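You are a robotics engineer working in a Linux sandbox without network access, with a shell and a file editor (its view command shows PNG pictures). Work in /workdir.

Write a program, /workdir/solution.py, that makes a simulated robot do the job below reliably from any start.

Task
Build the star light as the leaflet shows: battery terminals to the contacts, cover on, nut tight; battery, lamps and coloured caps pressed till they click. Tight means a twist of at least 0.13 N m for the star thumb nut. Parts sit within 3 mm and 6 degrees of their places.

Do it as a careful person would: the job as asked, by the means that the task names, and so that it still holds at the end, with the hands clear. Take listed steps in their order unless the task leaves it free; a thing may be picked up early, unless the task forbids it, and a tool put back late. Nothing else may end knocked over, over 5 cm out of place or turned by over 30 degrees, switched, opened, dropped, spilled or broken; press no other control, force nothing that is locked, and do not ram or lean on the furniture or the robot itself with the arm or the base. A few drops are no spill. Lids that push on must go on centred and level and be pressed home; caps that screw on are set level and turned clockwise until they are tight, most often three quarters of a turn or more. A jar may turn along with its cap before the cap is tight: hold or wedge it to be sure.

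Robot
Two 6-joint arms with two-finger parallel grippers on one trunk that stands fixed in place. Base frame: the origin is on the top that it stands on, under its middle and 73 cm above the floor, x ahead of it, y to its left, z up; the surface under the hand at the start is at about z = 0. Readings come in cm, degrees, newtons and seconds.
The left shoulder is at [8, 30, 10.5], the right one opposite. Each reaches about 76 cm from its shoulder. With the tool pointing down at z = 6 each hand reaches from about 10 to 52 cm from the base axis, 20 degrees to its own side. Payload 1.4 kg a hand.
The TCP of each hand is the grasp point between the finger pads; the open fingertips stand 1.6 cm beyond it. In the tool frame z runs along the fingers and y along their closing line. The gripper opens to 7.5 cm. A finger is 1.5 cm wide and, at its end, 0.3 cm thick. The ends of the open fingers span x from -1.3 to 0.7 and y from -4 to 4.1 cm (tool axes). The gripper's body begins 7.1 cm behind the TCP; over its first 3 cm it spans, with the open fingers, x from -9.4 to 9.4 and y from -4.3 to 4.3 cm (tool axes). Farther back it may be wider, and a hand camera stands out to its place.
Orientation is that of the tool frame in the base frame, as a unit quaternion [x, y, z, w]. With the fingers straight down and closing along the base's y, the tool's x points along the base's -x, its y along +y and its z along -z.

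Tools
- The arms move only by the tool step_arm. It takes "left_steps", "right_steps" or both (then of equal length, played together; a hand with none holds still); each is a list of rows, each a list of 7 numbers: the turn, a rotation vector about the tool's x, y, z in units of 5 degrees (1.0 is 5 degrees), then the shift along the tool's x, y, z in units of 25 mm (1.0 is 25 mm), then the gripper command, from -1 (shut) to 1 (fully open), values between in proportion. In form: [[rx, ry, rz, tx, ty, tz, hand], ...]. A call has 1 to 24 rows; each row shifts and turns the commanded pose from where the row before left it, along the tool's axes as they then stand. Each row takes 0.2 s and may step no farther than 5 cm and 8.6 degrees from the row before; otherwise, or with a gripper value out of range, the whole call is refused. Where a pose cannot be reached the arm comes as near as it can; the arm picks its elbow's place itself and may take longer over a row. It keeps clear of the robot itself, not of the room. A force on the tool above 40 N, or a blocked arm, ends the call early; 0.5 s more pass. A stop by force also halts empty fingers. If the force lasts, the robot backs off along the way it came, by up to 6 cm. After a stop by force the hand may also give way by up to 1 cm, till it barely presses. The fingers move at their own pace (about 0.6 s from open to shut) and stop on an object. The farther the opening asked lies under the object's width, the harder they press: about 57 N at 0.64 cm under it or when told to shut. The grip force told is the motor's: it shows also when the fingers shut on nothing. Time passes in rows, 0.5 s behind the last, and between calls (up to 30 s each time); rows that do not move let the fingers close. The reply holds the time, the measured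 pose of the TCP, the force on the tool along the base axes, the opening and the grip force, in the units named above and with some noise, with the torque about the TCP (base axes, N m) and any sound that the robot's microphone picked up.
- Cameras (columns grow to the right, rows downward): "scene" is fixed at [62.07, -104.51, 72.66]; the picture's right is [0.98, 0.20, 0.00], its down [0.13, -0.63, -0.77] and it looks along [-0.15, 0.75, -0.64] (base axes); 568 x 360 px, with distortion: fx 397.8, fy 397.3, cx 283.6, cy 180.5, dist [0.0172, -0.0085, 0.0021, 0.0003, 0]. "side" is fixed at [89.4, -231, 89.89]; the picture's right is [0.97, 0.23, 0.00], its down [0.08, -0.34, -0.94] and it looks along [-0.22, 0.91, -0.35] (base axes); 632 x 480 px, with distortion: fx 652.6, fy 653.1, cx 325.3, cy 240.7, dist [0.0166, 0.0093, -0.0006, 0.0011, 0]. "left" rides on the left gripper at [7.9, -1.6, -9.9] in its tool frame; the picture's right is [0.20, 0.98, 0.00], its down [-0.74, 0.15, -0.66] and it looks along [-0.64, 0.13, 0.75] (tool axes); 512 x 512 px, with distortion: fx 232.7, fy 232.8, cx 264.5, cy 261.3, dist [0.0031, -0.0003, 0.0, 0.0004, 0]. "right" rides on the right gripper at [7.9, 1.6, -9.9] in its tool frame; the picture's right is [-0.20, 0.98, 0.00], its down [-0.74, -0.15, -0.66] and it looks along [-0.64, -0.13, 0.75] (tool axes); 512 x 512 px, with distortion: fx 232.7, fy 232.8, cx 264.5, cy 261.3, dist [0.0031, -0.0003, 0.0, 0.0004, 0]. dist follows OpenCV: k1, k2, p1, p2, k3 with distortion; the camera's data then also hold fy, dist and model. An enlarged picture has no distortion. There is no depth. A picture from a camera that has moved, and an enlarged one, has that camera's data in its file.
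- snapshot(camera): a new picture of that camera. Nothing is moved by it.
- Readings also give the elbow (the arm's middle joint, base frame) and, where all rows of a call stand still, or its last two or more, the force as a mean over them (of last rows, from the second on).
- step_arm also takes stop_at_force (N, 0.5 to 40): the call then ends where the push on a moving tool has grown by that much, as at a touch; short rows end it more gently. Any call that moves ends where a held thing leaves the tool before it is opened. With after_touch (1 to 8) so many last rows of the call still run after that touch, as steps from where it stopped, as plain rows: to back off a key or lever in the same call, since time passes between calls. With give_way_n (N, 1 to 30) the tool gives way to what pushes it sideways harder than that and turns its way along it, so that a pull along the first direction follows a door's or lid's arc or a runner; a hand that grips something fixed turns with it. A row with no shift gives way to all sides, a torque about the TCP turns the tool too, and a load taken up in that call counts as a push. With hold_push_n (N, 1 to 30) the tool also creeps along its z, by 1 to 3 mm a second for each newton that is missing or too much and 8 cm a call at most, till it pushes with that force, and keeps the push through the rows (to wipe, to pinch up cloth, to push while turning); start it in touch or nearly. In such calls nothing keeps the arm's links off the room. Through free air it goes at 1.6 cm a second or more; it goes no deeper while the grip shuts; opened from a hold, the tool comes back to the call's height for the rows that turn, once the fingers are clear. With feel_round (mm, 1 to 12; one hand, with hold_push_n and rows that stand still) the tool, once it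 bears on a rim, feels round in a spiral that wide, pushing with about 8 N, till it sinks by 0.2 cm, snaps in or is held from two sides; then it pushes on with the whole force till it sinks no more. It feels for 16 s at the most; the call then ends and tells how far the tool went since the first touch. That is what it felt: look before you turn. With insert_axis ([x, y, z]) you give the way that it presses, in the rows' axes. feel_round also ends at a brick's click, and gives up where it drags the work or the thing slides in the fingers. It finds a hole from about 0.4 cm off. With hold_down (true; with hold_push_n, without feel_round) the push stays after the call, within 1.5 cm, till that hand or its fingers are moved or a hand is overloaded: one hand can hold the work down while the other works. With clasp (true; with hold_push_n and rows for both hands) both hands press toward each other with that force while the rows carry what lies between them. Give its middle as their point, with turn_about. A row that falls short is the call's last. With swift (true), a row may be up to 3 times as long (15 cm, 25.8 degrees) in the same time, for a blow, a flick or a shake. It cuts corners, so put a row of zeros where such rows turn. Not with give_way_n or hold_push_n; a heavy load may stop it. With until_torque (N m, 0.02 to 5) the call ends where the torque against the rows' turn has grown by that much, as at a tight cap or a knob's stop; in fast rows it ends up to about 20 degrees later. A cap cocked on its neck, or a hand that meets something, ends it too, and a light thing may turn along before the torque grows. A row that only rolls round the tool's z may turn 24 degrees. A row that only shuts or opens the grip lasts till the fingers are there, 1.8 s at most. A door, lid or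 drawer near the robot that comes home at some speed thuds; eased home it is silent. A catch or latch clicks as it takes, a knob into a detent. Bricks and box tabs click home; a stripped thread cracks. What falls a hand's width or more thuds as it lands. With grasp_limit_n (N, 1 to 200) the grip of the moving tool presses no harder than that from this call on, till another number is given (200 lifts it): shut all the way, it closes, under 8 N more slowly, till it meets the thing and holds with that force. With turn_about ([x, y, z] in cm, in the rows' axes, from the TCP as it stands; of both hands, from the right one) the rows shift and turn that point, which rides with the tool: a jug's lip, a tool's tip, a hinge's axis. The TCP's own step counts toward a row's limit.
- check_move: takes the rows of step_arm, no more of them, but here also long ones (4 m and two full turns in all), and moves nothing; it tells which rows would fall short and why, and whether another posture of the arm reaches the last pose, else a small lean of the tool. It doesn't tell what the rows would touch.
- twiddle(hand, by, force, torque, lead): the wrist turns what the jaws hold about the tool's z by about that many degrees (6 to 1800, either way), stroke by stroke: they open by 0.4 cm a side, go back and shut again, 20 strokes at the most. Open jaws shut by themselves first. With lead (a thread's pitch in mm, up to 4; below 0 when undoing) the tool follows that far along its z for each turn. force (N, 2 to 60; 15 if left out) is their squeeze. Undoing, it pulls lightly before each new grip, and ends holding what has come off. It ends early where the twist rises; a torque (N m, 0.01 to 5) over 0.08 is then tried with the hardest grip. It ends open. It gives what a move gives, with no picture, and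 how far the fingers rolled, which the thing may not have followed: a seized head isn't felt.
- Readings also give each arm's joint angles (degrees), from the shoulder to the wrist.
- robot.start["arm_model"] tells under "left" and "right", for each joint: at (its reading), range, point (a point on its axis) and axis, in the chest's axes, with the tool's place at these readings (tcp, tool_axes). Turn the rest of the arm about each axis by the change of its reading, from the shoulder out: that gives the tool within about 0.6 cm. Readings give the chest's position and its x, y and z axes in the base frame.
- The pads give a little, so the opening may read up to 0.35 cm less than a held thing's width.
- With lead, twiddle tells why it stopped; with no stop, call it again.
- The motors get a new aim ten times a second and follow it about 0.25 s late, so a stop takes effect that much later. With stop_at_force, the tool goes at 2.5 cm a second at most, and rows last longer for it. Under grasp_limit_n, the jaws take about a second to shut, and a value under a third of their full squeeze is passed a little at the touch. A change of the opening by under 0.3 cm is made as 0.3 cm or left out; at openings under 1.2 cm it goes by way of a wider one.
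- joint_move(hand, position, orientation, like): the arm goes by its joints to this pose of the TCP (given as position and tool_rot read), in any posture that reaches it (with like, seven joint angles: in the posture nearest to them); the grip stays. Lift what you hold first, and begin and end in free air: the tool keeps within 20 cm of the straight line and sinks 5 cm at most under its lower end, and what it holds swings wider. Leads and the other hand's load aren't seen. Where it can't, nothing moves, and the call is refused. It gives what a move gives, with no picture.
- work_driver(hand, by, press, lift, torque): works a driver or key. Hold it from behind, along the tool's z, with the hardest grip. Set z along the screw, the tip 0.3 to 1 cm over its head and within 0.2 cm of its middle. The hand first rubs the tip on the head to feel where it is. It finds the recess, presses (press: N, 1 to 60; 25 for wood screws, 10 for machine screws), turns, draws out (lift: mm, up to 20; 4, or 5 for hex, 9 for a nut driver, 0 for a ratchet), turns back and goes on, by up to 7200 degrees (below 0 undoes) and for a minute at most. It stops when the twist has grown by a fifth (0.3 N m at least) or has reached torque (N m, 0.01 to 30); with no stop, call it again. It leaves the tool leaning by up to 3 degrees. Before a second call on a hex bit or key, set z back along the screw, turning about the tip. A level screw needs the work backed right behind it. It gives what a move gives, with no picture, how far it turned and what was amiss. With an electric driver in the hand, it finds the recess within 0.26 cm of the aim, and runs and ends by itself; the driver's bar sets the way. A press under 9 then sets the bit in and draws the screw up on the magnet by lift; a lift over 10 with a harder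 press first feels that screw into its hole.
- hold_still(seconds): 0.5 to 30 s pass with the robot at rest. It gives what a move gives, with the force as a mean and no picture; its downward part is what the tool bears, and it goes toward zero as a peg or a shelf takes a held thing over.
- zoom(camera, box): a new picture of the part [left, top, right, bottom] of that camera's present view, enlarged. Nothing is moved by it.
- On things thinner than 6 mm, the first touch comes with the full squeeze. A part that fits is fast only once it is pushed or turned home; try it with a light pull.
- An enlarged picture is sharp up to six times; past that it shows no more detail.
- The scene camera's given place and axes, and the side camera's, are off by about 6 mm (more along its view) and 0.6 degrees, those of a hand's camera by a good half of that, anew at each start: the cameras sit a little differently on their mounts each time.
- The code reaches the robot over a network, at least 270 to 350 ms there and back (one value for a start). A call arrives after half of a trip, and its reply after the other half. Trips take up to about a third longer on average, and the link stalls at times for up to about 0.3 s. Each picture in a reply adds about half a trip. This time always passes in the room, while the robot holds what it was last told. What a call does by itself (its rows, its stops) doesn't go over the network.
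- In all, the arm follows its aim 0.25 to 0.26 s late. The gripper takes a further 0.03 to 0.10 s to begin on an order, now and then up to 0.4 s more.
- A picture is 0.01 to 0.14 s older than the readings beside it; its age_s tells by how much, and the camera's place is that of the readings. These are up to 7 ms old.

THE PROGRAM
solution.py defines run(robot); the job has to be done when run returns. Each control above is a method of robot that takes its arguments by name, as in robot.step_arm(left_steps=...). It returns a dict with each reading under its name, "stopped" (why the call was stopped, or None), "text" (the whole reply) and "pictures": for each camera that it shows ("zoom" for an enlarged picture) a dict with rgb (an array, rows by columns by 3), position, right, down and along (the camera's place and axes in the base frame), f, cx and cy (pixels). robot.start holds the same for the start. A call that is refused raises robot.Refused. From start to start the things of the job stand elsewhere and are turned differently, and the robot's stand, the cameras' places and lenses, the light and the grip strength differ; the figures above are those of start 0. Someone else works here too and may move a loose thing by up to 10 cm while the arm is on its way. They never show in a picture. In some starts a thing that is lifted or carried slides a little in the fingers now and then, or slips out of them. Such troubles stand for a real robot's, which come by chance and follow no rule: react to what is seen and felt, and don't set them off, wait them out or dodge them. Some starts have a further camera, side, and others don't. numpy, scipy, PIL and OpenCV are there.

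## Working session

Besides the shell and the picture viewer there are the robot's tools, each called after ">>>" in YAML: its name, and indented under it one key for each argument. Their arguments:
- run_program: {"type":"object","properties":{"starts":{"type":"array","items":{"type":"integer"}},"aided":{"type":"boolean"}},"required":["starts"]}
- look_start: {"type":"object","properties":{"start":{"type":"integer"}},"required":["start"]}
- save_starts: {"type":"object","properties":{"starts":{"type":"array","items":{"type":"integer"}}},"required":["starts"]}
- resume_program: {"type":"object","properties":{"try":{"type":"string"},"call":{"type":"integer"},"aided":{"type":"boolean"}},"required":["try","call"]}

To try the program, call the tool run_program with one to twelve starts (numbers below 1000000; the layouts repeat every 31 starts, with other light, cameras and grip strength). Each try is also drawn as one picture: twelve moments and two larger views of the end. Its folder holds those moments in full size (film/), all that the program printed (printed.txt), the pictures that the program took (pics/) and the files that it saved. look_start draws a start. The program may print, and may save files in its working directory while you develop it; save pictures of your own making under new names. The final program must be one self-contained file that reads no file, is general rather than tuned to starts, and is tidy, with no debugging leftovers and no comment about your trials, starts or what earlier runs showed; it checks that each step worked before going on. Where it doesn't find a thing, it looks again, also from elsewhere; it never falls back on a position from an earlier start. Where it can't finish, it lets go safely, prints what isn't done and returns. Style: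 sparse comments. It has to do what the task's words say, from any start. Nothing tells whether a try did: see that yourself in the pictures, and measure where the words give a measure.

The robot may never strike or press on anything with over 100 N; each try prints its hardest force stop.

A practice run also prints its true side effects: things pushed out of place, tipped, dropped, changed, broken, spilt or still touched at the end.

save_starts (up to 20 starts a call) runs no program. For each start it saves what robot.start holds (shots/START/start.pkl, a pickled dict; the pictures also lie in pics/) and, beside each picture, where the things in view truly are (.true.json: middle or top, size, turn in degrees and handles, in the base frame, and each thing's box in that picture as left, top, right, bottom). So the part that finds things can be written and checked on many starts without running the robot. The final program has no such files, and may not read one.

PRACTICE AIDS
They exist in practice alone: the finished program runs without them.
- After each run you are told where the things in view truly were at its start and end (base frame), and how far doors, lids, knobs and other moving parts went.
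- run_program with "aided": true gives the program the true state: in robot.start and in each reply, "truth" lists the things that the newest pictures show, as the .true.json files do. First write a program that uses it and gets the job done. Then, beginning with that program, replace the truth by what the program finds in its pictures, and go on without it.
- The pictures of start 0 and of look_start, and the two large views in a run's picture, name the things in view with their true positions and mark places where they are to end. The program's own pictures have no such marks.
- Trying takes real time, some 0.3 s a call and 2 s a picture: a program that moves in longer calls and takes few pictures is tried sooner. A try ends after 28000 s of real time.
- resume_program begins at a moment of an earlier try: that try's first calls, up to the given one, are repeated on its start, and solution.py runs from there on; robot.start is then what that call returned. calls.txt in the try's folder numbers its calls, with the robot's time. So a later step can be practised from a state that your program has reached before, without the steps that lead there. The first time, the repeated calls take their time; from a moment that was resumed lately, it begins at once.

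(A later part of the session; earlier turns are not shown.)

```bash
cd /workdir && cat src/f_parts.py src/g_bench.py src/h_plan.py
```

```text
# ------------------------------------------------------------------- parts

# A way to lie: the part's turn, the turnings-over it then needs, and the lean from which it still falls to lie so.
Rest = namedtuple("Rest", "axis angle turns lean", defaults=(0, 0))


class Kind:
    """A sort of part: shape, main colours, ways to lie, the force to hold it with and points to pinch it at."""

    def __init__(self, name, solids, colours, rests, squeeze, spine=(0 * Z,), is_round=True):
        self.name, self.shape, self.colours, self.is_round = name, Body(solids), colours, is_round
        self.rests, self.squeeze, self.spine = [Rest(*rest) for rest in rests], squeeze, np.array(spine)
        self.spins = pose(rot(Z, np.arange(0, 360, 10))) if is_round else np.eye(4)[None]
        self.skin = np.vstack([skin(solid.points, 0.5) for solid in solids])
        self.radius = norm(self.shape.points).max()
        self.grips, self.widths, self.grip_costs = np.zeros((0, 4, 4)), np.zeros(0), np.zeros(0)

    def add_grips(self, closings, depths, heights=(None,), cost=0.0):
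        """Tool poses, in the part's frame, that close along a direction.

        The pads meet it `depth` beyond the TCP, at a height on its z or else where it is widest.
        """
        for closing, (i, height), (j, depth) in itertools.product(closings, enumerate(heights), enumerate(depths)):
            extent = self.shape.points @ closing
            touched = [self.shape.points[np.abs(extent - end) < 0.02].mean(0) for end in (extent.min(), extent.max())]
            middle = np.mean(touched, 0) if height is None else height * Z
            angles = np.r_[0:360:15, 130, 140, 220, 230] if cost == 0 else np.r_[0:360:15]
            angles = angles[:1] if self.is_round and abs(closing[2]) > 0.99 else angles
            frame = swing(Y, closing) if closing[1] > -0.99 else rot(Z, 180)
            self.grips = np.vstack([self.grips, pose(frame @ rot(Y, angles), middle) @ shift(z=-depth)])
            self.widths = np.r_[self.widths, np.full(len(angles), np.ptp(extent))]
            self.grip_costs = np.r_[self.grip_costs, np.full(len(angles), cost + 0.4 * i + 0.8 * j)]
        return self

    def add_places(self, points, tip, hover, entry, inside):
        """Its places on the star and the point of it that leads.

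        Then heights over a place: to line up at, where it may first meet a rim, and under which it has gone in.
        """
        self.places, self.tip = [shift(*point) for point in points], np.array(tip, float)
        self.hover, self.entry, self.inside = hover, entry, inside
        return self

    def lying(self, R, xy, ground):
        """The pose in which the part, turned so, comes to bear on the ground."""
        points = self.skin @ R.T + (*xy, 0)
        return pose(R, (*xy, (lookup(ground, points) - points[:, 2]).max()))

    def yaws(self, rest, step):
        return [0] if self.is_round and rest.angle % 180 == 0 else range(0, 360, step)

    def layings(self, xy, ground, step):
        """Ways to lay it down, the best first: a cost, the pose to let go in and the pose it comes to rest in."""
        ways = [(12 * rest.turns + (3 + abs(lean) / 15) * (lean != 0), rest, lean)
                for rest in self.rests for lean in {0, rest.lean / 2, -rest.lean / 2, rest.lean, -rest.lean}]
        for cost, rest, lean in sorted(ways, key=lambda way: way[0]):
            for yaw in self.yaws(rest._replace(angle=rest.angle + lean), step):
                yield cost, *(self.lying(rot(Z, yaw) @ rot(rest.axis, rest.angle + a), xy, ground) for a in (lean, 0))

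    def tools(self, P, grips):
        """Tool poses for some grips on the part at the pose P: a row for each, a round part spun about its axis."""
        level = np.arctan2(P[2, 1], P[2, 0]) / DEG if self.is_round and abs(P[2, 2]) < 0.97 else 0.0
        return P @ pose(rot(Z, level)) @ self.spins @ grips[:, None]

    def faces(self, closing):
        """For closing directions in the part's frame, the nearest ones along which pads lie flat on it."""
        if self.is_round:
            return np.stack([unit(closing * (1, 1, 0)), np.where(closing < 0, -1, 1) * Z], -2)
        return np.where(closing < 0, -1, 1)[..., None] * np.eye(3)

    def width(self, closing):
        return np.ptp(closing @ self.shape.points.T, axis=-1)

    def settled(self, in_hand, width):
        """The part's pose in the tool's frame once the fingers have closed to this width and turned it to suit."""
        faces = self.faces(in_hand[1, :3])
        face = faces[np.argmin(np.abs(self.width(faces) - 0.1 - width) + angle_between(faces, in_hand[1, :3]) / 60)]
        if abs(self.width(face) - 0.1 - width) > 0.25:
            return in_hand
        return pose(swing(in_hand[:3, :3] @ face, Y) @ in_hand[:3, :3], in_hand[:3, 3])


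def askew(directions, axes, angle):
    return [rot(axis, sign * angle) @ d for d in directions for axis in axes for sign in (1, -1)]


LAMP = (Kind("lamp", lamp_solids(), [COLLAR, CREAM], [(Y, 90)], 25)
        .add_grips([Y], [1.15, 1.35], [0.1]).add_grips([Z, -Z], [1.1, 1.3], cost=4)
        .add_grips(askew([Y], [X], 15), [1.15], [0], 4)
        .add_places([(*polar(SOCKET_RING, a), SOCKET_TOP + 0.51) for a in SOCKETS.values()], -1.4 * Z, 2.2, 1.1, 0.7))
NUT = (Kind("nut", nut_solids(), [BRASS, (245, 230, 125), (140, 100, 30)], [(Y, 0, 0, 40), (Y, 90, 1)], 25)
       .add_grips([Y], [1.15, 1.4]).add_grips([Z, -Z], [0.8], cost=3)
       .add_places([(STUD_X, 0, FLOOR + 3.0)], -0.7 * Z, 2.1, 1.0, 0.7))
BATTERY = (Kind("battery", battery_solids(), [NAVY, (100, 145, 190)],
                [(X, 0, 0, 44), (X, 90, 1, 20), (X, -90, 1, 20), (X, 180, 2)], 35, np.outer((0, -1, 1.4), X), False)
           .add_grips([Y, -Y], [1.5, 1.7], [0]).add_grips([X, -X, Z, -Z], [1.2], cost=2)
           .add_places([(-0.93, 0, FLOOR + 0.86)], -0.8 * Z, 1.7, 0.6, 0.45))
COVER = (Kind("cover", cover_solids(), [TEAL], [(X, 0, 0, 50), (X, 90, 1), (X, -90, 1)], 25, np.outer((0, -2, 2), X),
              False)
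         .add_grips([Y, -Y], [1.3, 1.8]).add_grips([Z, -Z], [0.5], cost=2)
         .add_places([(0, 0, FLOOR + 1.15)], (STUD_X, 0, 1), 3.7, 1.1, 0.45))
CAPS = {name: Kind(f"{name} cap", cap_solids(colour), [colour], [(Y, 90, 0, 30), (Y, 0), (Y, 180, 1)], 20,
                   np.outer((-0.4, 0.7, -1.2, -1.9), Z))
        .add_grips([Y], [0.5, 1.1], [0.1, -0.7, -1.4]).add_grips([Z, -Z], [-0.4], cost=5)
        .add_grips(askew([Y], [X], 15), [0.7], [-0.4], 4)
        .add_places([(*polar(SOCKET_RING, SOCKETS[name]), FLOOR + 2.26)], -2.2 * Z, 3.8, 1.3, 0.8)
        for name, colour in CAP_COLOURS.items()}


class Part:
    def __init__(self, kind):
        self.kind, self.body, self.in_hand, self.last_seen = kind, None, None, None
        self.place, self.fitted, self.searched, self.failures, self.bad_grips = None, False, False, 0, []

    def put(self, T):
        flip = rot(X, 180 * (self.kind is NUT and T[2, 2] < 0))
        self.body, self.last_seen, self.searched = self.kind.shape.at(T @ pose(flip)), T[:3, 3], False


def terrain(ground, xy, radius):
    """The usual height under a disc, and the way downhill if there is a step in it."""
    a = np.arange(40) * 2.4
    around = radius * np.sqrt(np.arange(40) / 39)[:, None] * np.c_[np.cos(a), np.sin(a)]
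    heights = lookup(ground, xy + around)
    downhill = unit(np.r_[(heights.mean() - heights) @ around, 0]) if np.ptp(heights) > 0.3 else None
    return float(np.median(heights)), downhill


def is_level(ground, kind, T):
    return terrain(ground, T[:2, 3], kind.radius)[1] is None


def rated(fit, kind, views, others):
    agreement = np.mean([likeness(kind.shape.at(fit.T), view, others)[1] for view in views] or 0)
    fit.kind, fit.merit = kind, (fit.support * agreement) ** 0.5
    return fit


def refit(kind, T, views, others, ground, reaches=(12, 6, 4, 3), spread=0.5, turn=12.0, scale=22, height=0.04):
    """Fits a part that lies on the ground near the pose T."""
    views = [crop for view in views if (crop := view.crop(T[:3, 3], 2 * kind.radius + 5, scale))]
    height, lean = (height, 0.7) if is_level(ground, kind, T) else (0.2, min(turn, 10.0))
    fit = Fit(kind.shape.at(T), views, others, [spread, spread, height, lean, lean, turn],
              reaches=reaches, slack=0.06, step=4)
    return rated(fit, kind, views, others)


def identify(kind, view, point, others, ground):
    """The best of all ways in which a part may lie where the view shows a point."""
    scale, pixel, fits = 31 / kind.radius ** 0.8, view.project(point), []
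    level, downhill = terrain(ground, point[:2], kind.radius + 0.3)
    leans = [np.eye(3)] if downhill is None else rot(np.cross(Z, downhill), np.array([0, 20, 48]))
    for rest, lean in itertools.product(kind.rests, leans):
        for yaw in kind.yaws(rest, 30):
            R = lean @ rot(Z, yaw) @ rot(rest.axis, rest.angle)
            low = level - (kind.skin @ R[2]).min()
            T = kind.lying(R, view.onto(pixel, low)[0, :2], ground)
            T[:3, 3] = view.onto(pixel, min(T[2, 3], low + 0.5))[0]
            fits.append(refit(kind, T, [view], others, ground, (20, 10, 5, 3), 0.25 * kind.radius + 0.2, 15, scale))
    fits.sort(key=lambda fit: -fit.merit)
    return max((refit(kind, fit.T, [view], others, ground, (10, 5, 4, 3), 0.2, 6, 1.5 * scale) for fit in fits[:6]),
               key=lambda fit: fit.merit)


def candidates(view, kinds, others, ground):
    """Patches of the parts' colours that nothing known accounts for: kind and place, likeliest first."""
    coarse = grid(*(np.arange(1.5, n, 4) for n in view.size[::-1])).T[:, ::-1]
    expected = cast([KEEP_OUT] + others + view.hand, view.T[:3, 3], view.rays(coarse))[1]

    def where(*colours):
        mask = np.any([(expected == colour).all(1) for colour in colours], 0).reshape(-1, (view.size[0] + 2) // 4)
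        return cv2.resize(mask.astype(np.uint8), tuple(view.size), interpolation=cv2.INTER_NEAREST)

    def grown(mask):
        return cv2.dilate(mask, np.ones((7, 7))).astype(bool)

    smooth = cv2.GaussianBlur(view.rgb, (0, 0), 1)
    tones, table, found = tone(smooth), where(MAT, WOOD, WHITE, GREY) & ~grown(where(GOLD)), []
    as_ground = np.min([misfit(tones, colour, 0.7, 1.2) for colour in (MAT, WOOD, (165, 135, 85), BLACK, WHITE)], 0)
    for kind in kinds:
        off = np.min([misfit(tones, colour, 0.85, 1.3) for colour in kind.colours], 0)
        if kind is LAMP:
            palest = smooth.min(-1)
            pale = cv2.morphologyEx(palest, cv2.MORPH_TOPHAT, np.ones((31, 31)))
            beside_dark = cv2.erode(smooth[..., 0], np.ones((21, 21))) < 175
            mask = (pale > 25) & (palest > 140) & (off < 0.04) & beside_dark & ~grown(where(WHITE, GREY))
            yellow = (smooth[..., 0] + smooth[..., 1]) / 2 - smooth[..., 2]
            on_star = where(WHITE, GREY).astype(bool)
            if on_star.any():
                mask |= on_star & (yellow > np.median(yellow[on_star]) + 16) & (off < 0.04)
            off = 0.1 - pale / 1000
        else:
            mask = off < np.minimum(as_ground, 0.08)
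        mask = cv2.morphologyEx(mask.astype(np.uint8) & table, cv2.MORPH_OPEN, np.ones((3, 3)))
        count, labels, stats, middles = cv2.connectedComponentsWithStats(mask)
        for k in range(1, count):
            point = view.onto(middles[k], BOARD_TOP + kind.radius / 2)[0]
            size = np.log(stats[k, cv2.CC_STAT_AREA] / view.scale(point) ** 2 / (1.3 * kind.radius ** 2))
            longest = stats[k, 2:4].max() / view.scale(point)
            if size > -1.8 and longest < 4 * kind.radius and view.scale(point) > 3.5 and lookup(ground, point) < 5:
                found.append((abs(size) + 30 * off[labels == k].mean() + 3 * (kind is LAMP), kind, point))
    return [entry[1:] for entry in sorted(found, key=lambda entry: entry[0])]
# --------------------------------------------------------- moving and looking

def wrist_turns(azimuth, tilts, sides, rolls):
    """Tool orientations as the wrist makes them: tilted outwards, sideways, and rolled."""
    tilt, side, roll = grid(tilts, sides, rolls)
    return rot(Z, azimuth) @ rot(Y, 180 - tilt) @ rot(X, side) @ rot(Z, roll)


def effort(q, other):
    return (np.abs(q - other) * (1.5, 1.5, 1, 1, 1, 0.8)).max(-1)


class Bench:
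    """The working arm and what it knows of the table."""

    def __init__(self, robot):
        self.robot, self.arm = robot, Arm(robot, "right")
        self.parts = [Part(kind) for kind in (BATTERY, COVER, NUT, *[LAMP] * 5, *CAPS.values())]
        self.star, self.ground = STAR, np.zeros(CELLS, np.float32)
        self.sag, self.empty_spots = 0.0, []
        self.held = self.calibration = self.perches = self.lookouts = self.stand = None

    def bodies(self, without=None):
        return [part.body for part in self.parts if part.body and part is not without and part is not self.held]

    def scenery(self, without=None):
        return [self.star, BOARD, self.stand] + self.bodies(without)

    def space(self, without=None):
        return Space(self.ground, self.bodies(without))

    def azimuth(self, point):
        return heading(point - apply(inv(self.arm.kit), self.arm.base))

    def clear(self, q, space, margin):
        """Which of these postures keep the margin, with the load, from all that stands about."""
        arm, good = self.arm, self.arm.leeway(q) > -2.5
        T = arm.tool(q[good])
        rooms = space.hand_rooms(T, max(arm.opening, arm.width), 0, margin)
        free = (np.minimum(*rooms) > margin) & (space.link_room(arm.links(q[good])) > 0)
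        if self.held:
            free &= space.room(apply(T @ self.held.in_hand, self.held.kind.skin), margin) > margin
        good[good] = free
        return good

    def route(self, T):
        """Up, across and down, as low as is safe."""
        space, up, down = self.space(), self.arm.raised(self.arm.T, 18), self.arm.raised(T, 18)

        def across(a, b):
            return np.linspace(a, b, int(effort(a, b) / 1.5) + 2)

        for margin in (1.5, 0.6):
            first = [int(self.clear(path, space, margin).argmax()) for path in (up, down)]
            for extra in (0, 3, 6, 10, 16, 24, 36):
                a, b = up[:first[0] + extra + 1], down[:first[1] + extra + 1]
                if self.clear(middle := across(a[-1], b[-1]), space, margin).all():
                    return np.vstack([a, middle, b[::-1]])
            for via in self.perches[np.argsort(effort(self.perches, up[-1]) + effort(self.perches, down[-1]))[:40]]:
                if self.clear(middle := np.vstack([across(up[-1], via), across(via, down[-1])]), space, margin).all():
                    return np.vstack([up, middle, down[::-1]])
        raise Trouble("no free way")

    def travel(self, T):
        if stopped := self.arm.follow(self.route(T)):
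            raise Trouble(f"stopped on the way: {stopped}")

    def viewpoints(self, target, distances, steep=50):
        """Free postures from which the hand's camera has the target above the fingers."""
        arm = self.arm
        R = wrist_turns(self.azimuth(target), range(0, 61, 15), range(-48, 49, 16), range(-105, 106, 30))
        ray = arm.mount[:3, :3] @ unit((0, -0.35, 1))
        R = R[(R @ ray)[:, 2] < -np.sin(steep * DEG)]
        q = arm.joints(np.vstack([pose(R, target - R @ (arm.mount[:3, 3] + d * ray)) for d in distances]))
        q = q[arm.leeway(q) > 3]
        return q[self.clear(q, self.space(), 3.0)]

    def in_sight(self, q, points):
        """For each posture and point, the pixels to a cm at which the camera sees it, or 0."""
        local = apply(inv(self.arm.tool(q) @ self.arm.mount), points)
        u, v = (local[..., k] / np.maximum(local[..., 2], 1e-3) for k in (0, 1))
        free = (np.abs(u) < 0.95) & (v > -1) & (v < -0.15) & (local[..., 2] > 5)
        return free * self.robot.start["pictures"][self.arm.side]["f"] / np.maximum(norm(local), 1)

    def park_other_arm(self):
        arm = Arm(self.robot, "left")
        lifted = arm.raised(arm.T, 11)
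        arm.follow(np.vstack([lifted, np.linspace(lifted[-1], (40, 0, 80, 70, 90, 0), 30)]))

    def first_sight_of_kit(self):
        """The kit's rough pose, from a fixed camera or else from the hand's."""
        arm, fixed = self.arm, [name for name in ("scene", "side") if name in self.robot.start["pictures"]]
        T, support = find_kit(View(self.robot.start["pictures"]["scene"]))
        if support > 0.45:
            return T
        arm.follow(arm.raised(arm.T, 11))
        for q in ((-65, -10, 85, 75, 90, 0), (-20, -10, 70, 80, 50, 100), (15, 0, 65, 80, 50, 100)):
            arm.follow(np.linspace(arm.q, q, 30))
            for name in fixed + [arm.side]:
                T, support = find_kit(View(self.robot.snapshot(camera=name)["pictures"][name]))
                if support > 0.45:
                    return T
        raise Trouble("the star was not found")

    def lay_ground(self):
        self.ground[:], self.stand = 0, STAND.at(inv(self.arm.kit))
        for body in (self.star, BOARD, KEEP_OUT, self.stand):
            stamp(self.ground, body)

    def calibrate(self):
        arm = self.arm
        self.calibration = Calibration(arm, self.first_sight_of_kit())
        self.lay_ground()
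        choices = self.perches = self.viewpoints(FLOOR * Z, (27, 34), steep=48)
        taken = []
        for _ in range(12):
            novelty = np.min([norm(choices - q) for q in taken], 0) if taken else 0
            q = choices[np.argmax(novelty - 0.6 * effort(choices, arm.q))]
            self.travel(arm.tool(q))
            taken.append(q)
            self.calibration.add(arm.snapshot())
            if len(self.calibration.sights) >= 6:
                return self.lay_ground()
        raise Trouble("the star was not seen well enough")
# ---------------------------------------------------------------- planning

# Room left beside the part and round the fingers, and what a tight fit costs.
CLEARANCES = ((1.6, 0.6, 0.0), (1.0, 0.4, 1.0), (0.7, 0.2, 3.0), (0.45, 0.0, 7.0))
STAGES = [(-19, -5), (19, -5), (-22, -10), (22, -10), (0, -12), (-25, -3), (26, -3), (-22, 3), (23, 3), (-28, -9),
          (-16, -2), (16, -2), (0, -22), (-8, -21), (8, -21), (16, -21)]


def way_up(T):
    """Upwards, as nearly as the fingers can slide off a part."""
    return unit(Z - T[..., 2:3, 1] * T[..., :3, 1])


Grip = namedtuple("Grip", "cost T opening width direct")


class Choice:
    """For each row of tool poses: the best of them, its cost and the opening it allows.

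    `dislike` gives an added cost for postures.
    """

    def __init__(self, arm, space, T, widths, wanted=True, dislike=None):
        cost, extra = np.full(T.shape[:2], np.inf), np.zeros(T.shape[:2])
        at = np.argwhere((T[..., 2, 2] < -0.4) & (np.abs(T[..., 2, 1]) < 0.66) & np.reshape(wanted, (-1, 1)))
        q = arm.joints(T[tuple(at.T)])
        leeway = arm.leeway(q)
        at, q, leeway = (a[leeway > 1.5] for a in (at, q, leeway))
        at, q, leeway = (a[space.link_room(arm.links(q)) > 0] for a in (at, q, leeway))
        poses = T[tuple(at.T)]
        base = 6 * np.abs(poses[:, 2, 1]) + 1.5 * (1 + poses[:, 2, 2]) + (np.maximum(18 - leeway, 0) / 9) ** 2
        base += dislike(q) if dislike else effort(q, arm.q) / 300
        for opening, margin, price in CLEARANCES[::-1]:
            body_room, finger_room = space.hand_rooms(poses, widths[at[:, 0]], opening, margin)
            free = (body_room > 0.1) & (finger_room > 0.1) & (widths[at[:, 0]] + opening < FULL_OPEN + 0.3)
            at, poses, base = at[free], poses[free], base[free]
            cost[tuple(at.T)], extra[tuple(at.T)] = base + price + 3 * np.maximum(0.9 - body_room[free], 0), opening
        best = np.arange(len(T)), cost.argmin(1)
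        self.cost, self.T, self.widths = cost[best], T[best], widths
        self.opening = np.minimum(widths + extra[best], FULL_OPEN)

    def best(self, more=0.0):
        k = np.argmin(cost := self.cost + more)
        return k, Grip(cost[k], self.T[k], self.opening[k], self.widths[k], False)


def odd_grip(arm, space, kind, P, azimuth, dislike):
    """The best of many less tidy grips, for a part that is hard to get at: askew, or with the very fingertips."""
    R = wrist_turns(azimuth, range(-12, 66, 3), range(-48, 49, 8), range(-112, 113, 7))
    R = R[(R[:, 2, 2] < -0.4) & (np.abs(R[:, 2, 1]) < 0.66)]
    closing = R[:, :, 1] @ P[:3, :3]
    extent, askance = closing @ kind.shape.points.T, angle_between(kind.faces(closing), closing[:, None]).min(1)
    half_height, best = np.ptp(kind.shape.points @ P[2, :3]) / 2, Grip(np.inf, None, 0, 0, False)
    for (i, rise), (j, point) in itertools.product(enumerate((-0.3, 0, 0.17, 0.33)), enumerate(kind.spine)):
        across = (extent.max(1) + extent.min(1)) / 2 - closing @ point
        tips = apply(P, point) + rise * half_height * Z + across[:, None] * R[:, :, 1]
        price = 8 + askance / 5 + i * (i + 1) / 1.5 + 0.4 * j
        choice = Choice(arm, space, pose(R, tips - R @ TIPS)[:, None], np.ptp(extent, axis=1), price < best.cost, dislike)
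        best = min(best, choice.best(price)[1], key=lambda grip: grip.cost)
    return best
```

```bash
cd /workdir && cat src/i_find.py src/j_handle.py
```

```text
# ----------------------------------------------------------- finding parts

SPOTS = np.c_[grid(np.arange(-52, 55, 3), np.arange(-33, 24, 3)).T, np.ones(36 * 19)]
SURE = 0.36


class Finder(Bench):
    """Keeps track of where the loose parts lie."""

    def loose(self):
        return [part for part in self.parts if part.body and part.place is None and part is not self.held]

    def missing(self):
        return [part for part in self.parts if not part.body and part is not self.held]

    def close_up(self, kind, point):
        return self.arm.zoom(point, 2 * kind.radius + 5)

    def confirm(self, part):
        """Takes a close look at a part where it was last seen; forgets it if it is gone.

        From a flat angle the look also shows by how much the arm is wrong about the table's height.
        """
        kind, others, T = part.kind, self.scenery(part), part.body.T
        view = self.close_up(kind, part.body.p)
        flat, scale = unit(view.T[:3, 3] - part.body.p)[2] < 0.6, 40 / kind.radius ** 0.8
        stayed = refit(kind, T, [view], others, self.ground, (16, 8, 4, 3), 0.2, 2.5, scale, 0.25 if flat else 0.04)
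        moved = stayed if stayed.merit > 0.75 else identify(kind, view, part.body.p, others, self.ground)
        fit, part.body = moved if moved.merit > max(stayed.merit + 0.08, SURE - 0.04) else stayed, None
        log('confirm', kind.name, round(stayed.merit, 2), round(moved.merit, 2), untwist(inv(T) @ fit.T), fit.T[:3, 3], fit.T[2, :3]); dump(view, 'confirm', [kind.shape.at(fit.T)], others, start=T, kind=kind.name)  #DBG
        if fit.merit < 0.22:
            return False
        seen = refit(kind, fit.T, [view], others, self.ground, (6, 4, 3), 0.1, 2, 1.4 * scale).T
        self.sag = seen[2, 3] - T[2, 3] if flat and fit is stayed else 0.0
        part.put(shift(z=-self.sag) @ seen)
        return True

    def examine(self, view, focus=None):
        """Checks the known parts against a picture, and looks closely at what may be a missing or moved one."""
        seen = []
        for part in self.loose():
            others = self.scenery(part)
            if view.scale(part.body.p) > 5.5 and likeness(part.body, view, others)[0] > 0.75:
                fit = refit(part.kind, part.body.T, [view], others, self.ground, (10, 5, 3), 0.3, 8, 14)
                if fit.merit > SURE - 0.06 and norm(fit.T[:3, 3] - part.body.p) < 0.7 or self.confirm(part):
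                    seen.append(part)
        found, tried = candidates(view, {part.kind for part in self.parts}, self.scenery(), self.ground), []
        for kind, point in found:
            wanted = any(part.kind is kind for part in self.missing()) or focus is not None and norm(point - focus) < 9
            known = any(norm((point - part.body.p)[:2]) < part.kind.radius for part in self.parts if part.body)
            if not wanted or known or sum(norm((point - spot)[:2]) < 1.5 for spot in self.empty_spots) > 1:
                continue
            if any(norm(point - other) < 1 for other in tried):
                continue
            if identify(kind, view, point, self.scenery(), self.ground).merit < 0.25:
                continue
            tried.append(point)
            close = self.close_up(kind, point)
            fit = max((identify(rival, close, place, self.scenery(), self.ground) for rival, place in found
                       if norm(place - point) < 2.5), key=lambda fit: fit.merit)
            unseen = [part for part in self.missing() + self.loose() if part.kind is fit.kind and part not in seen]
            log('cand', kind.name, point, fit.kind.name, round(fit.merit, 2), len(unseen))  #DBG
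            if unseen and fit.merit > SURE + 0.05 * (fit.kind is not LAMP):
                part = min(unseen, key=lambda part: norm(part.body.p - point) if part.body else 0)
                if not part.body or fit.merit > 0.55:
                    part.put(fit.T)
                    seen.append(part)
                    dump(close, 'found', [part.body], self.scenery(part))  #DBG

    def survey(self, enough, looks=16):
        """Looks round, from ever new places, until `enough` holds."""
        arm, times = self.arm, np.zeros(len(SPOTS))
        if self.lookouts is None:
            targets = [np.array([x, y, 1]) for x in (-34, -22, 0, 22, 36) for y in (-16, -4, 8, 16)]
            self.lookouts = np.vstack([self.viewpoints(target, (22, 27, 33), 42) for target in targets])
        choices = self.lookouts[::len(self.lookouts) // 1500 + 1]
        sight = np.clip((self.in_sight(choices, SPOTS) - 5) / 2, 0, 1)
        steep = unit(apply(arm.tool(choices), arm.mount[:3, 3])[:, None] - SPOTS)[..., 2]
        sight *= np.clip((steep - 0.45) / 0.35, 0, 1)
        for _ in range(looks):
            if enough():
                return
            worth = sum(self.whereabouts(part) for part in self.missing()) * 0.25 ** times
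            k = np.argmax(sight @ worth / (150 + effort(choices, arm.q)))
            self.travel(arm.tool(choices[k]))
            view = arm.snapshot()
            if self.star is STAR:
                self.calibration.add(view, self.bodies())
            log('survey', choices[k], [p.kind.name for p in self.missing()])  #DBG
            self.examine(view)
            times += sight[k]
            sight[effort(choices, choices[k]) < 20] = 0

    @staticmethod
    def whereabouts(part):
        """How likely a missing part is to lie at each spot."""
        if part.last_seen is not None:
            weight = 1 / (1 + (norm((SPOTS - part.last_seen)[:, :2]) / 9) ** 4)
        else:
            off_mat = norm(np.maximum(np.abs(SPOTS[:, :2] - (0, 1)) - (34, 16), 0))
            weight = np.where(np.abs(SPOTS[:, 0]) > 15, 1, 0.15) / (1 + (off_mat / 8) ** 3)
        return weight / weight.sum()
# ---------------------------------------------------------- handling parts

SHORT, EMPTY = shift(z=0.3), 0.7


class Handler(Finder):
    """Takes parts up, turns them over and sets them down."""

    def final_grips(self, kind):
        """The grips in which a part can be fitted."""
        down = kind.grips[:, 2, 2]
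        return (kind.grip_costs < 1.9) & (down < (-0.999 if kind in (BATTERY, COVER, NUT) else -0.5))

    def free_places(self, kind):
        return [place for place in kind.places if not any(part.place is place for part in self.parts)]

    def goal(self, place):
        """A pose just short of a place: the fingers have to be free that far."""
        return SHORT @ self.star.T @ place

    def grips_at(self, kind, P, space, wanted=True, dislike=None):
        return Choice(self.arm, space, kind.tools(P, kind.grips), kind.widths, wanted, dislike)

    def cost_to_fit(self, kind, space):
        return np.min([self.grips_at(kind, self.goal(place), space, self.final_grips(kind)).cost
                       for place in self.free_places(kind)], 0)

    def stages(self, part, space):
        """Free places to set a part down on, the roomiest first."""
        spots = np.array(STAGES, float)
        level = lookup(self.ground, spots)
        room = [sum(space.room(np.r_[spot, z][None], radius) > -0.2 for radius in (2.6, 3.6, 5, 7))
                for spot, z in zip(spots, level)]
        way = norm(spots - part.last_seen[:2])
        order = np.argsort(way / 20 + np.arange(len(spots)) / 10 + (level < 0.5) - room)
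        return [spots[k] for k in order if room[k] >= 2]

    def plan(self, part, space, chosen=None):
        """The best grip on a part; one that was chosen before is not given up lightly."""
        arm, kind, P = self.arm, part.kind, part.body.T

        def dislike(q):
            change = effort(q, arm.q) / 100 if chosen is None else np.minimum(effort(q, arm.joints(chosen, True)) / 5, 4)
            return change + sum(4 * (effort(q, bad) < 22) for bad in part.bad_grips)

        here, direct = self.grips_at(kind, P, space, True, dislike), self.cost_to_fit(kind, space)
        detour = np.full(len(direct), np.inf)
        regrip = 6 + min((direct + kind.grip_costs).min(), 10)
        if (here.cost + kind.grip_costs + direct).min() > 6:
            bare = Space(self.ground, [])
            for price, release, _ in kind.layings(STAGES[-1], self.ground, 120):
                if price + regrip < (here.cost + np.minimum(direct, detour)).min():
                    there = self.grips_at(kind, SHORT @ release, bare, np.isfinite(here.cost))
                    detour = np.minimum(detour, regrip + price + np.minimum(there.cost, 10) / 2)
        k, grip = here.best(kind.grip_costs + np.minimum(direct, detour))
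        if grip.cost > regrip + 10 and not here.cost.min() < 6:
            odd = odd_grip(arm, space, kind, P, self.azimuth(P[:3, 3]), dislike)
            if odd.cost + regrip < grip.cost:
                return odd._replace(cost=odd.cost + regrip)
        return grip._replace(direct=direct[k] <= detour[k])

    def above(self, T, height):
        return self.arm.tool(self.arm.raised(T, height, way_up(T))[-1])

    def lower(self, T, point, heights=(2.2, 1.1, 0.5), within=0.07):
        """Comes down on a pose in steps, each of which corrects what the soft joints left."""
        arm, up = self.arm, way_up(T)
        for height in heights:
            if arm.aim(self.above(T, height), point, stop_at_force=15):
                return False
            log('  lower', height, arm.miss(T, point), untwist(inv(T) @ arm.T)[3:], arm.reading('ft_force'))  #DBG
        for _ in range(3):
            if norm(np.cross(arm.miss(T, point), up)) < within:
                break
            arm.aim(self.above(T, heights[-1]), point, stop_at_force=15)
            log('  lower+', arm.miss(T, point), untwist(inv(T) @ arm.T)[3:])  #DBG
        return True

    def lift(self, height):
        T = self.arm.T
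        return self.arm.follow(self.arm.raised(T, height, way_up(T)), 2)

    def pick(self, part, grip):
        """Looks at a part again from just above it and takes it up; tells whether it can be fitted in that grip."""
        arm, kind = self.arm, part.kind
        change = np.full(6, np.inf)
        for _ in range(5):
            arm.opening = min(grip.opening + 1.5, FULL_OPEN)
            if norm(change[:3]) > 1.5 or norm(change[3:]) > 15:
                self.travel(self.above(grip.T, max(6.8 - grip.T[2, 3] - 1.6 * grip.T[2, 2], 4)))
            if norm(change[:3]) < 2 and norm(change[3:]) < 45:
                break
            P, before = part.body.T, grip
            self.examine(arm.snapshot(), part.body.p)
            if not part.body or not self.confirm(part):
                part.bad_grips.append(arm.joints(grip.T, True))
                raise Trouble(f"the {kind.name} has moved")
            grip, moved = self.plan(part, self.space(part), grip.T), part.body.p - P[:3, 3]
            if not np.isfinite(grip.cost):
                if norm(moved) > 0.5:
                    raise Trouble(f"no grip on the {kind.name}")
                grip = before._replace(T=shift(*moved) @ before.T)
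            change = untwist(inv(before.T) @ grip.T)
            log('plan', kind.name, round(grip.cost, 1), 'open', round(grip.opening, 2), 'width', round(grip.width, 2), grip.direct, 'tool z', grip.T[:3, 2], 'y', grip.T[:3, 1], change)  #DBG
        else:
            raise Trouble(f"no settled grip on the {kind.name}")
        part.bad_grips.append(arm.joints(grip.T, True))
        self.grasp(part, grip, shift(z=self.sag), kind.squeeze)
        part.body, part.bad_grips = None, []
        self.lift(4)
        return grip.direct

    def grasp(self, part, grip, error, squeeze):
        """Comes down round a part from just above it and closes the fingers; `error` is what the last look showed."""
        arm, kind, T, P = self.arm, part.kind, error @ grip.T, error @ part.body.T
        arm.opening = grip.opening
        for _ in range(3 if self.lower(T, PADS) else 0):
            if arm.aim(T, PADS, stop_at_force=12) or arm.miss(T, PADS)[2] < 0.12:
                break
        log('  at grip', arm.miss(T, PADS), untwist(inv(T) @ arm.T)[3:], arm.reading('ft_force'))  #DBG
        if arm.miss(T, PADS)[2] > 0.4:
            raise Trouble(f"the fingers did not get down to the {kind.name}")
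        arm.set_opening(0, grasp_limit_n=squeeze)
        part.in_hand = kind.settled(inv(arm.T) @ P, arm.width)
        part.in_hand[1, 3] = (inv(T) @ P)[1, 3]
        log('  closed', arm.width, round(grip.width, 2), arm.reading('grasp_force'), arm.miss(T, PADS))  #DBG
        if arm.width < EMPTY and part.place is None:
            self.empty_spots.append(part.body.p)
            part.body = None
        if not 1.0 < arm.width < grip.width + 0.5:
            raise Trouble(f"the {kind.name} was not gripped")
        self.held = part

    def check_grip(self):
        if self.arm.width < EMPTY:
            raise Trouble(f"the {self.held.kind.name} slipped out")

    def look_in_hand(self):
        """Measures how the held part sits in the fingers; a big slip is believed only where it shows clearly."""
        self.check_grip()
        arm, part = self.arm, self.held
        kind, others = part.kind, self.scenery()
        view = self.close_up(kind, apply(arm.T, part.in_hand[:3, 3]))
        tool = view.hand[0].T
        pads, start = tool @ pose(rot(Y, -36), PADS), tool @ part.in_hand

        def fitted(T, reaches, sigma, scale):
            crop = view.crop(T[:3, 3], 2 * kind.radius + 4, scale / kind.radius ** 0.7)
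            return rated(Fit(kind.shape.at(T), [crop], others, sigma, pads, reaches, step=4), kind, [crop], others)

        firm = np.array([0.25, 0.06, 0.04 * kind.radius ** 0.5, 0.6, 1, 0.6])
        fit = fitted(start, (20, 10, 6, 4, 3), firm, 50)
        log('in hand', kind.name, round(fit.merit, 2), round(fit.support, 2), fit.move, 'at', (inv(tool) @ fit.T)[:3, 3], arm.width)  #DBG
        if fit.merit < 0.6:
            turns = [pads @ pose(rot(axis, angle)) @ inv(pads) @ start for axis in (X, Y, Z) for angle in (-25, 25)]
            slipped = max((fitted(T, (24, 12, 6, 4, 3), [0.5, 0.1, 0.3, 7, 15, 7], 35) for T in [start] + turns),
                          key=lambda fit: fit.merit)
            slipped = fitted(slipped.T, (6, 4, 3), 2 * firm, 50)
            log('   or', round(slipped.merit, 2), round(slipped.support, 2), untwist(inv(pads) @ slipped.T @ inv(start) @ pads))  #DBG
            fit = slipped if slipped.merit > max(fit.merit + 0.17, 0.45) else fit
        dump(view, 'hand', [kind.shape.at(fit.T)], others, start=start)  #DBG
        if fit.support > 0.22:
            part.in_hand = inv(tool) @ fit.T

    def holding_at(self, P, space, dislike=None):
        """The best way to hold the held part at the pose P."""
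        T = self.held.kind.tools(P, inv(self.held.in_hand)[None])
        return Choice(self.arm, space, T, np.array([self.arm.width]), True, dislike).best()[1]

    def set_down(self):
        """Lays the held part where the next grip on it is a good one."""
        self.check_grip()
        arm, part, space = self.arm, self.held, self.space()
        kind, least, best = part.kind, np.inf, None
        onward = self.cost_to_fit(kind, space) + kind.grip_costs
        for rank, spot in enumerate(self.stages(part, space)[:6]):
            anyhow = [kind.lying(rot(Z, yaw) @ rot(X, 180) @ part.in_hand[:3, :3], spot, self.ground)
                      for yaw in range(0, 360, 40)]
            for price, release, P in itertools.chain(kind.layings(spot, self.ground, 20), ((45, P, P) for P in anyhow)):
                if price >= least:
                    break
                grip = self.holding_at(SHORT @ release, space)
                if (cost := price + rank / 2 + grip.cost) < least:
                    cost += min((self.grips_at(kind, P, space, np.isfinite(onward)).cost + onward).min(), 15)
                    if cost < least:
                        least, best = cost, (grip, P)
            if least < 7 + 3 * rank:
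                break
        if not best:
            raise Trouble(f"no place to set the {kind.name} down")
        grip, P = best
        log('set down', kind.name, round(least, 1), P[:3, 3], P[2, :3], grip.T[:3, 2], (grip.T @ part.in_hand)[2, :3])  #DBG
        T = inv(SHORT) @ grip.T
        self.travel(self.above(T, 2.5))
        self.lower(T, part.in_hand[:3, 3], (1.0,), 0.5)
        arm.aim(T, part.in_hand[:3, 3], stop_at_force=8)
        self.check_grip()
        part.put(P)
        self.let_go(grip.opening)

    def let_go(self, opening):
        self.arm.set_opening(min(opening, FULL_OPEN))
        self.held = None
        self.lift(4.5)
```

```bash
cd /workdir && cat src/k_fit.py src/l_job.py
```

```text
# ------------------------------------------------------------ fitting parts

# The nut is turned in strokes from this roll of the wrist. The torque read includes the wrist's own friction.
FIRST_ROLL, STROKE, TIGHT = -100, 205, 0.28


def unwound(q):
    return np.abs(q[:, 5] - FIRST_ROLL) / 10


class Fitter(Handler):
    """Brings parts to their places on the star and makes them fast."""

    def move_star(self, T):
        T = pose(rot(Z, heading(T[:3, 0])), (*T[:2, 3], 0))
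        for part in self.parts:
            if part.place is not None:
                part.put(T @ inv(self.star.T) @ part.body.T)
        self.star = STAR.at(T)
        self.lay_ground()

    def sight(self, place):
        """Where a place lies as seen from here, and a close picture of it. The star may have slid on its board."""
        arm, whole = self.arm, self.arm.snapshot()
        load = [self.held.kind.shape.at(arm.T @ self.held.in_hand)] if self.held else []
        others = self.scenery()[1:] + load
        fit = Fit(self.star, [whole], others, [0.4, 0.4, 0.1, 0.3, 0.3, 1.5], reaches=(12, 6, 4), step=4)
        if fit.support < 0.5:
            fit = Fit(self.star, [whole], others, [2, 2, 0.1, 0.3, 0.3, 10], reaches=(60, 40, 24, 12, 6, 4), step=4)
        if fit.support < 0.45:
            raise Trouble("the star was not seen")
        self.move_star(fit.T)
        point = apply(self.star.T, place[:3, 3])
        close = arm.zoom(point, 11)
        fit = Fit(STAR.at(fit.T), [whole, close.crop(point, 12, 35)], self.scenery()[1:] + load,
                  [0.15, 0.15, 0.1, 0.4, 0.4, 0.4], pose(p=point), (5, 4, 3), step=4)
        log('sight', round(fit.support, 2), fit.count, untwist(fit.T)); dump(close, 'sight', [STAR.at(fit.T)], self.scenery()[1:] + load)  #DBG
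        return fit.T @ place, close

    def awkwardness(self, place, space):
        """How hard a socket is to reach with a lamp that was taken up lying, and so is held slantwise."""
        slantwise = self.final_grips(LAMP) & (LAMP.grips[:, 2, 2] > -0.8)
        return min(self.grips_at(LAMP, self.goal(place), space, slantwise).cost.min(), 12)

    def choose_place(self):
        """The free place for the held part and the way to hold it there; a lamp held upright takes a hard one."""
        kind, space, options = self.held.kind, self.space(), []
        for place, slack in itertools.product(self.free_places(kind), (0, 0.3) if kind.is_round else (0,)):
            grip = self.holding_at(shift(z=slack) @ self.goal(place), space, unwound if kind is NUT else None)
            cost = grip.cost + 10 * slack - (0.6 * self.awkwardness(place, space) if kind is LAMP else 0)
            options.append((cost, place, grip._replace(T=shift(z=-slack) @ inv(SHORT) @ grip.T)))
        log('bring', kind.name, np.array([o[0] for o in options]), min(options, key=lambda o: o[0])[2].T[:3, 2])  #DBG
        return min(options, key=lambda option: option[0])[1:]

    def bring(self):
        """Holds the part above a free place; returns that, the tool's pose with the part seated, and the opening."""
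        arm, part = self.arm, self.held
        kind = part.kind
        for _ in range(4):
            place, grip = self.choose_place()
            if not np.isfinite(grip.cost):
                return None
            T, before = grip.T, part.in_hand
            if norm(untwist(inv(self.above(T, kind.hover)) @ arm.T) / (1.5, 1.5, 1.5, 12, 12, 12)) > 1:
                self.travel(self.above(T, kind.hover + 0.8))
            arm.aim(self.above(T, kind.hover), before[:3, 3])
            self.look_in_hand()
            if norm((part.in_hand - before)[:3, 3]) < 0.5 and angle_between(before[:3, 2], part.in_hand[:3, 2]) < 6:
                break
        P = inv(self.star.T @ place) @ T @ before
        P = self.sight(place)[0] @ P
        if kind.is_round:
            held = T[:3, :3] @ part.in_hand[:3, :3]
            P = pose(swing(held[:, 2], P[:3, 2]) @ held, P[:3, 3])
        return place, P @ inv(part.in_hand), grip.opening

    def clicked(self):
        return "snap" in self.arm.heard

    def sink(self, T):
        """Lowers the held part into its place, feeling round for it if it bears on a rim."""
        arm, kind = self.arm, self.held.kind
        tip, arm.heard = apply(self.held.in_hand, kind.tip), ""
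        heights = np.linspace(kind.hover, kind.entry + 0.4, int(kind.hover - kind.entry) + 2)[1:]
        if self.lower(T, tip, heights, np.inf) and not arm.dip(shift(z=kind.entry) @ T, tip, 0.5, stop_at_force=8):
            height = kind.entry - 0.5
            while height > 0.3 and arm.height_over(T, tip) < height + 0.4:
                log('  sink', round(height, 1), arm.miss(T, tip), round(arm.height_over(T, tip), 2), arm.reading('ft_force'))  #DBG
                height -= 0.35
                if arm.aim(shift(z=height) @ T, tip, stop_at_force=8):
                    break
        log('  dipped', arm.miss(T, tip), round(arm.height_over(T, tip), 2), arm.reading('ft_force'))  #DBG
        arm.push(5)
        log('  sunk', arm.miss(T, tip), round(arm.height_over(T, tip), 2), arm.reading('ft_force'))  #DBG
        for reach in (2.5, 4):
            if arm.height_over(T, tip) < kind.inside or self.clicked() or arm.width < EMPTY:
                break
            arm.push(8, 3, feel_round=reach)
            log('  felt', arm.miss(T, tip), round(arm.height_over(T, tip), 2), arm.reading('ft_force'))  #DBG
        self.check_grip()
        return arm.height_over(T, tip) < kind.inside + 0.15 or self.clicked()

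    def press(self, forces=(10, 17, 24, 30, 30)):
        """Presses ever harder till the part clicks."""
        for force in forces:
            if self.clicked() or self.arm.push(force):
                break
            log('  press', force, self.arm.T[:3, 3], self.arm.reading('ft_force'), self.arm.width)  #DBG
        self.arm.push(2, 3)
        return self.clicked()

    def check_seat(self, part):
        """Looks whether a part is in its place; returns that place as seen from here."""
        goal, view = self.sight(part.place)
        kind, others = part.kind, self.scenery(part)
        views = [view.crop(goal[:3, 3], 2 * kind.radius + 4, 45 / kind.radius ** 0.7)]
        fit = rated(Fit(kind.shape.at(goal), views, others, [0.2, 0.2, 0.2, 3, 3, 3], reaches=(16, 8, 4, 3), step=4),
                    kind, views, others)
        off = untwist(inv(goal) @ fit.T)
        log('sits', kind.name, round(fit.merit, 2), round(fit.support, 2), off); dump(view, 'sits', [kind.shape.at(fit.T)], others)  #DBG
        if fit.merit < 0.25 or norm(off[:2]) > 0.4 or norm(off[3:5]) > 10:
            part.place = None
            self.confirm(part)
            raise Trouble(f"the {kind.name} does not sit right")
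        return goal

    def leave(self, part, opening, home):
        """Lets go of a part in its place and checks it."""
        self.let_go(opening)
        self.check_seat(part)
        if not home:
            raise Trouble(f"the {part.kind.name} is not home")
        part.fitted = True

    def fit(self):
        """Puts the held part in its place; tells whether that could be tried in this grip."""
        part, brought = self.held, self.bring()
        if brought is None:
            return False
        kind, (place, T, opening) = part.kind, brought
        if not self.sink(T) or kind is BATTERY and not self.press() and part.failures % 3 < 2:
            raise Trouble(f"the {kind.name} did not go in")
        part.place = place
        part.put(self.star.T @ place)
        if kind is NUT:
            self.leave(part, 4, self.tighten(part))
        elif kind in (COVER, BATTERY) or self.clicked():
            self.leave(part, opening, kind is COVER or self.clicked())
        elif kind is LAMP and T[2, 2] < -0.94:
            self.leave(part, opening, self.press())
        else:
            self.let_go(opening)
        return True

    def make_fast(self, part):
        """Finishes a part that stands loose in its place."""
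        if part.kind is NUT:
            self.take_hold(part, NUT.squeeze, unwound)
            self.leave(part, 4, self.tighten(part))
        elif part.kind is LAMP and part.failures % 3 != 1:
            opening, space = self.take_hold(part, 35), self.space()
            hardest = max((self.awkwardness(place, space) for place in self.free_places(LAMP)), default=0)
            if not self.clicked() and hardest > self.awkwardness(part.place, space) + 3:
                part.place = part.body = None
                self.lift(4)
            else:
                self.leave(part, opening, self.press())
        else:
            self.press_with_tips(part)

    def take_hold(self, part, squeeze, dislike=None):
        """Grips from above a part that stands in its place; returns the opening that there is room for."""
        arm, kind, P = self.arm, part.kind, self.star.T @ part.place
        upright = self.final_grips(kind) & (kind.grips[:, 2, 2] < -0.95)
        choice = self.grips_at(kind, P, self.space(part), upright, dislike)
        grip = choice.best(kind.grip_costs - 10 * choice.T[:, 2, 2] ** 2 - 3 * choice.T[:, 2, 3])[1]
        if not np.isfinite(grip.cost):
            raise Trouble(f"no grip on the {kind.name}")
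        arm.opening = grip.opening
        self.travel(self.above(grip.T, 4))
        seen = shift(z=0.2) @ self.check_seat(part)
        self.grasp(part, grip._replace(T=part.body.T @ inv(P) @ grip.T), seen @ inv(part.body.T), squeeze)
        return grip.opening

    def press_with_tips(self, part):
        arm, kind = self.arm, part.kind
        leans = np.array([np.eye(3)] + [rot(axis, angle) for axis in (X, Y) for angle in (12, -12)])
        turns = (rot(Z, np.arange(0, 10 if kind.is_round else 360, 10))[:, None] @ leans).reshape(-1, 3, 3)
        touches = pose(turns @ rot(X, 180), kind.shape.points[:, 2].max() * Z) @ pose(p=-TIPS)
        choice = Choice(arm, self.space(part), kind.tools(self.goal(part.place), touches), np.zeros(len(touches)))
        touch = choice.best(-30 * choice.T[:, 2, 2] ** 2)[1]
        if not np.isfinite(touch.cost):
            raise Trouble(f"no way to press the {kind.name}")
        T, arm.opening = inv(self.goal(part.place)) @ touch.T, 0
        self.travel(self.above(touch.T, 2.5))
        T = self.check_seat(part) @ T
        self.lower(T, TIPS, (1.3, 0.5))
        home = self.press()
        log('  pressed', arm.miss(T, TIPS))  #DBG
        if not home and part.failures % 3 == 2:
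            part.place = None
            raise Trouble(f"the {kind.name} did not click")
        self.leave(part, 0, home)

    def stroke(self, T, axis):
        """Turns the gripped nut clockwise; the push keeps the star from turning along. Tells if it is tight."""
        arm, angles = self.arm, np.linspace(0, STROKE, 42)
        arm.push(6, 4)
        T = shift(z=arm.miss(T, PADS)[2]) @ T
        path = arm.joints(pose(p=axis) @ pose(rot(Z, -angles)) @ pose(p=-axis) @ T, True)
        stopped = arm.follow(path[1:], until_torque=0.18, hold_push_n=6)
        log('  stroke', arm.miss(T, PADS), arm.reading('torque'), arm.width, arm.q[5])  #DBG
        for _ in range(8 if stopped and arm.width > EMPTY else 0):
            arm.send([(0, 0, 0, 0, 0, 3)] + [(0,) * 6] * 2, hold_push_n=6)
            log('  twist', arm.reading('torque'), arm.width, arm.q[5])  #DBG
            if arm.reading("torque")[2] > TIGHT:
                return True
        return False

    def tighten(self, nut):
        arm = self.arm
        R = self.holding_at(self.goal(nut.place), self.space(), unwound).T[:3, :3]
        R = rot(Z, heading(R[:, 0])) @ rot(X, 180)
        for _ in range(20):
            T = arm.T
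            if self.stroke(T, apply(T, nut.in_hand[:3, 3])):
                return True
            arm.set_opening(4)
            self.held, nut.in_hand = None, shift(*nut.in_hand[:2, 3], 1.25)
            T = pose(R, nut.body.p) @ inv(nut.in_hand)
            T[2, 3] = nut.place[2, 3] + 1.25
            angles = np.linspace((heading(R[:, 0]) - heading(arm.T[:3, 0])) % 360, 0, 42)
            arm.follow(arm.joints(pose(p=nut.body.p) @ pose(rot(Z, -angles)) @ pose(p=-nut.body.p) @ T, True))
            T = pose(R, self.sight(nut.place)[0][:3, 3]) @ inv(nut.in_hand)
            arm.aim(T, PADS)
            log('  regrip', arm.miss(T, PADS))  #DBG
            arm.set_opening(0, grasp_limit_n=NUT.squeeze)
            if arm.width < 1.8:
                raise Trouble("the nut was not gripped")
            self.held = nut
        return False
# ---------------------------------------------------------------- the job

class Builder(Fitter):
    """Works through the leaflet's steps."""

    def easiest(self, parts):
        """The part to take up next and the grip on it; it may be one that lies in the way of these."""
        grips = [self.plan(part, self.space(part)) for part in parts]
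        k = np.argmin([grip.cost + 3 * part.failures for part, grip in zip(parts, grips)])
        part = self.current = parts[k]
        log('CHOOSE', part.kind.name, np.array([grip.cost for grip in grips]))  #DBG
        if np.isfinite(grips[k].cost):
            return part, grips[k]
        alone = self.plan(part, Space(self.ground, [other.body for other in self.parts if other.fitted]))
        for other in self.loose() if np.isfinite(alone.cost) else []:
            rooms = Space(0 * self.ground, [other.body]).hand_rooms(alone.T, alone.width, 1.0, 0.4)
            if other is not part and min(rooms) < 0.1 and np.isfinite((grip := self.plan(other, self.space(other))).cost):
                return other, grip
        part.body = None
        raise Trouble(f"no grip on the {part.kind.name}")

    def advance(self, todo):
        """Does the next thing that one of these parts needs."""
        if self.held:
            if self.held not in todo or not self.fit():
                self.set_down()
        elif lost := [part for part in self.missing() if not part.searched]:
            self.survey(lambda: all(part.body for part in lost), 5)
            for part in lost:
                part.searched = not part.body
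        elif placed := [part for part in todo if part.place is not None]:
            self.current = placed[0]
            self.make_fast(placed[0])
        elif seen := [part for part in todo if part.body]:
            part, grip = self.easiest(seen)
            if not self.pick(part, grip) or part not in todo:
                self.set_down()
        else:
            self.survey(lambda: any(part.body for part in todo))
            if not any(part.body for part in todo):
                raise Trouble(f"the {todo[0].kind.name} was not found")

    def recover(self):
        """Gets the hand free after a step went wrong."""
        arm, part = self.arm, self.held
        arm.send(np.zeros((4, 6)))
        if part and (arm.width < EMPTY or part.place is not None):
            if part.place is None:
                part.last_seen = apply(arm.T, PADS)
            self.held = None
        if not self.held and arm.opening == 0 and arm.width > EMPTY:
            arm.set_opening(min(arm.width + 1, FULL_OPEN))
        if (height := apply(arm.T, TIPS)[2]) < 9:
            self.lift(min(10 - height, 4.5))

    def complete(self, group):
        troubles = 0
        for _ in range(12 * len(group) + 12):
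            todo = [part for part in group if not part.fitted]
            if not todo:
                return
            self.current = self.held or todo[0]
            try:
                self.advance(todo)
                checkpoint(self, [p.kind.name for p in self.parts if p.fitted][-1:])  #DBG
            except Trouble as trouble:
                log('TROUBLE', trouble); print('trouble:', trouble)  #DBG
                troubles += 1
                self.current.failures += 1
                self.recover()
                if troubles > 5 + 2 * len(group):
                    raise
        raise Trouble(f"the {self.current.kind.name} could not be brought to its place")

    def build(self):
        self.park_other_arm()
        self.calibrate()
        self.survey(lambda: not self.missing())
        checkpoint(self, 'surveyed')  #DBG
        self.assemble()

    def assemble(self):
        for kinds in ([BATTERY], [COVER], [NUT], [LAMP], CAPS.values()):
            self.complete([part for part in self.parts if part.kind in kinds])

    def withdraw(self):
        """Lays down what is still held and takes the hand clear of the work."""
        arm = self.arm
        for _ in range(3 * (self.perches is not None)):
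            try:
                if self.held:
                    self.set_down()
                return self.travel(arm.tool(self.perches[effort(self.perches, arm.q).argmin()]))
            except Trouble:
                self.recover()
        if self.held:
            arm.go(shift(z=-arm.T[2, 3]) @ arm.T, stop_at_force=8)
            self.let_go(arm.width + 1)


def run(robot):
    builder = Builder(robot)
    robot.bench = builder  #DBG
    try:
        builder.build()
    except Trouble as trouble:
        print(f"Stopped: {trouble}.")
    finally:
        builder.withdraw()
    left = [part.kind.name for part in builder.parts if not part.fitted]
    print(f"Not fitted: {', '.join(left)}." if left else "The star light is built.")
```

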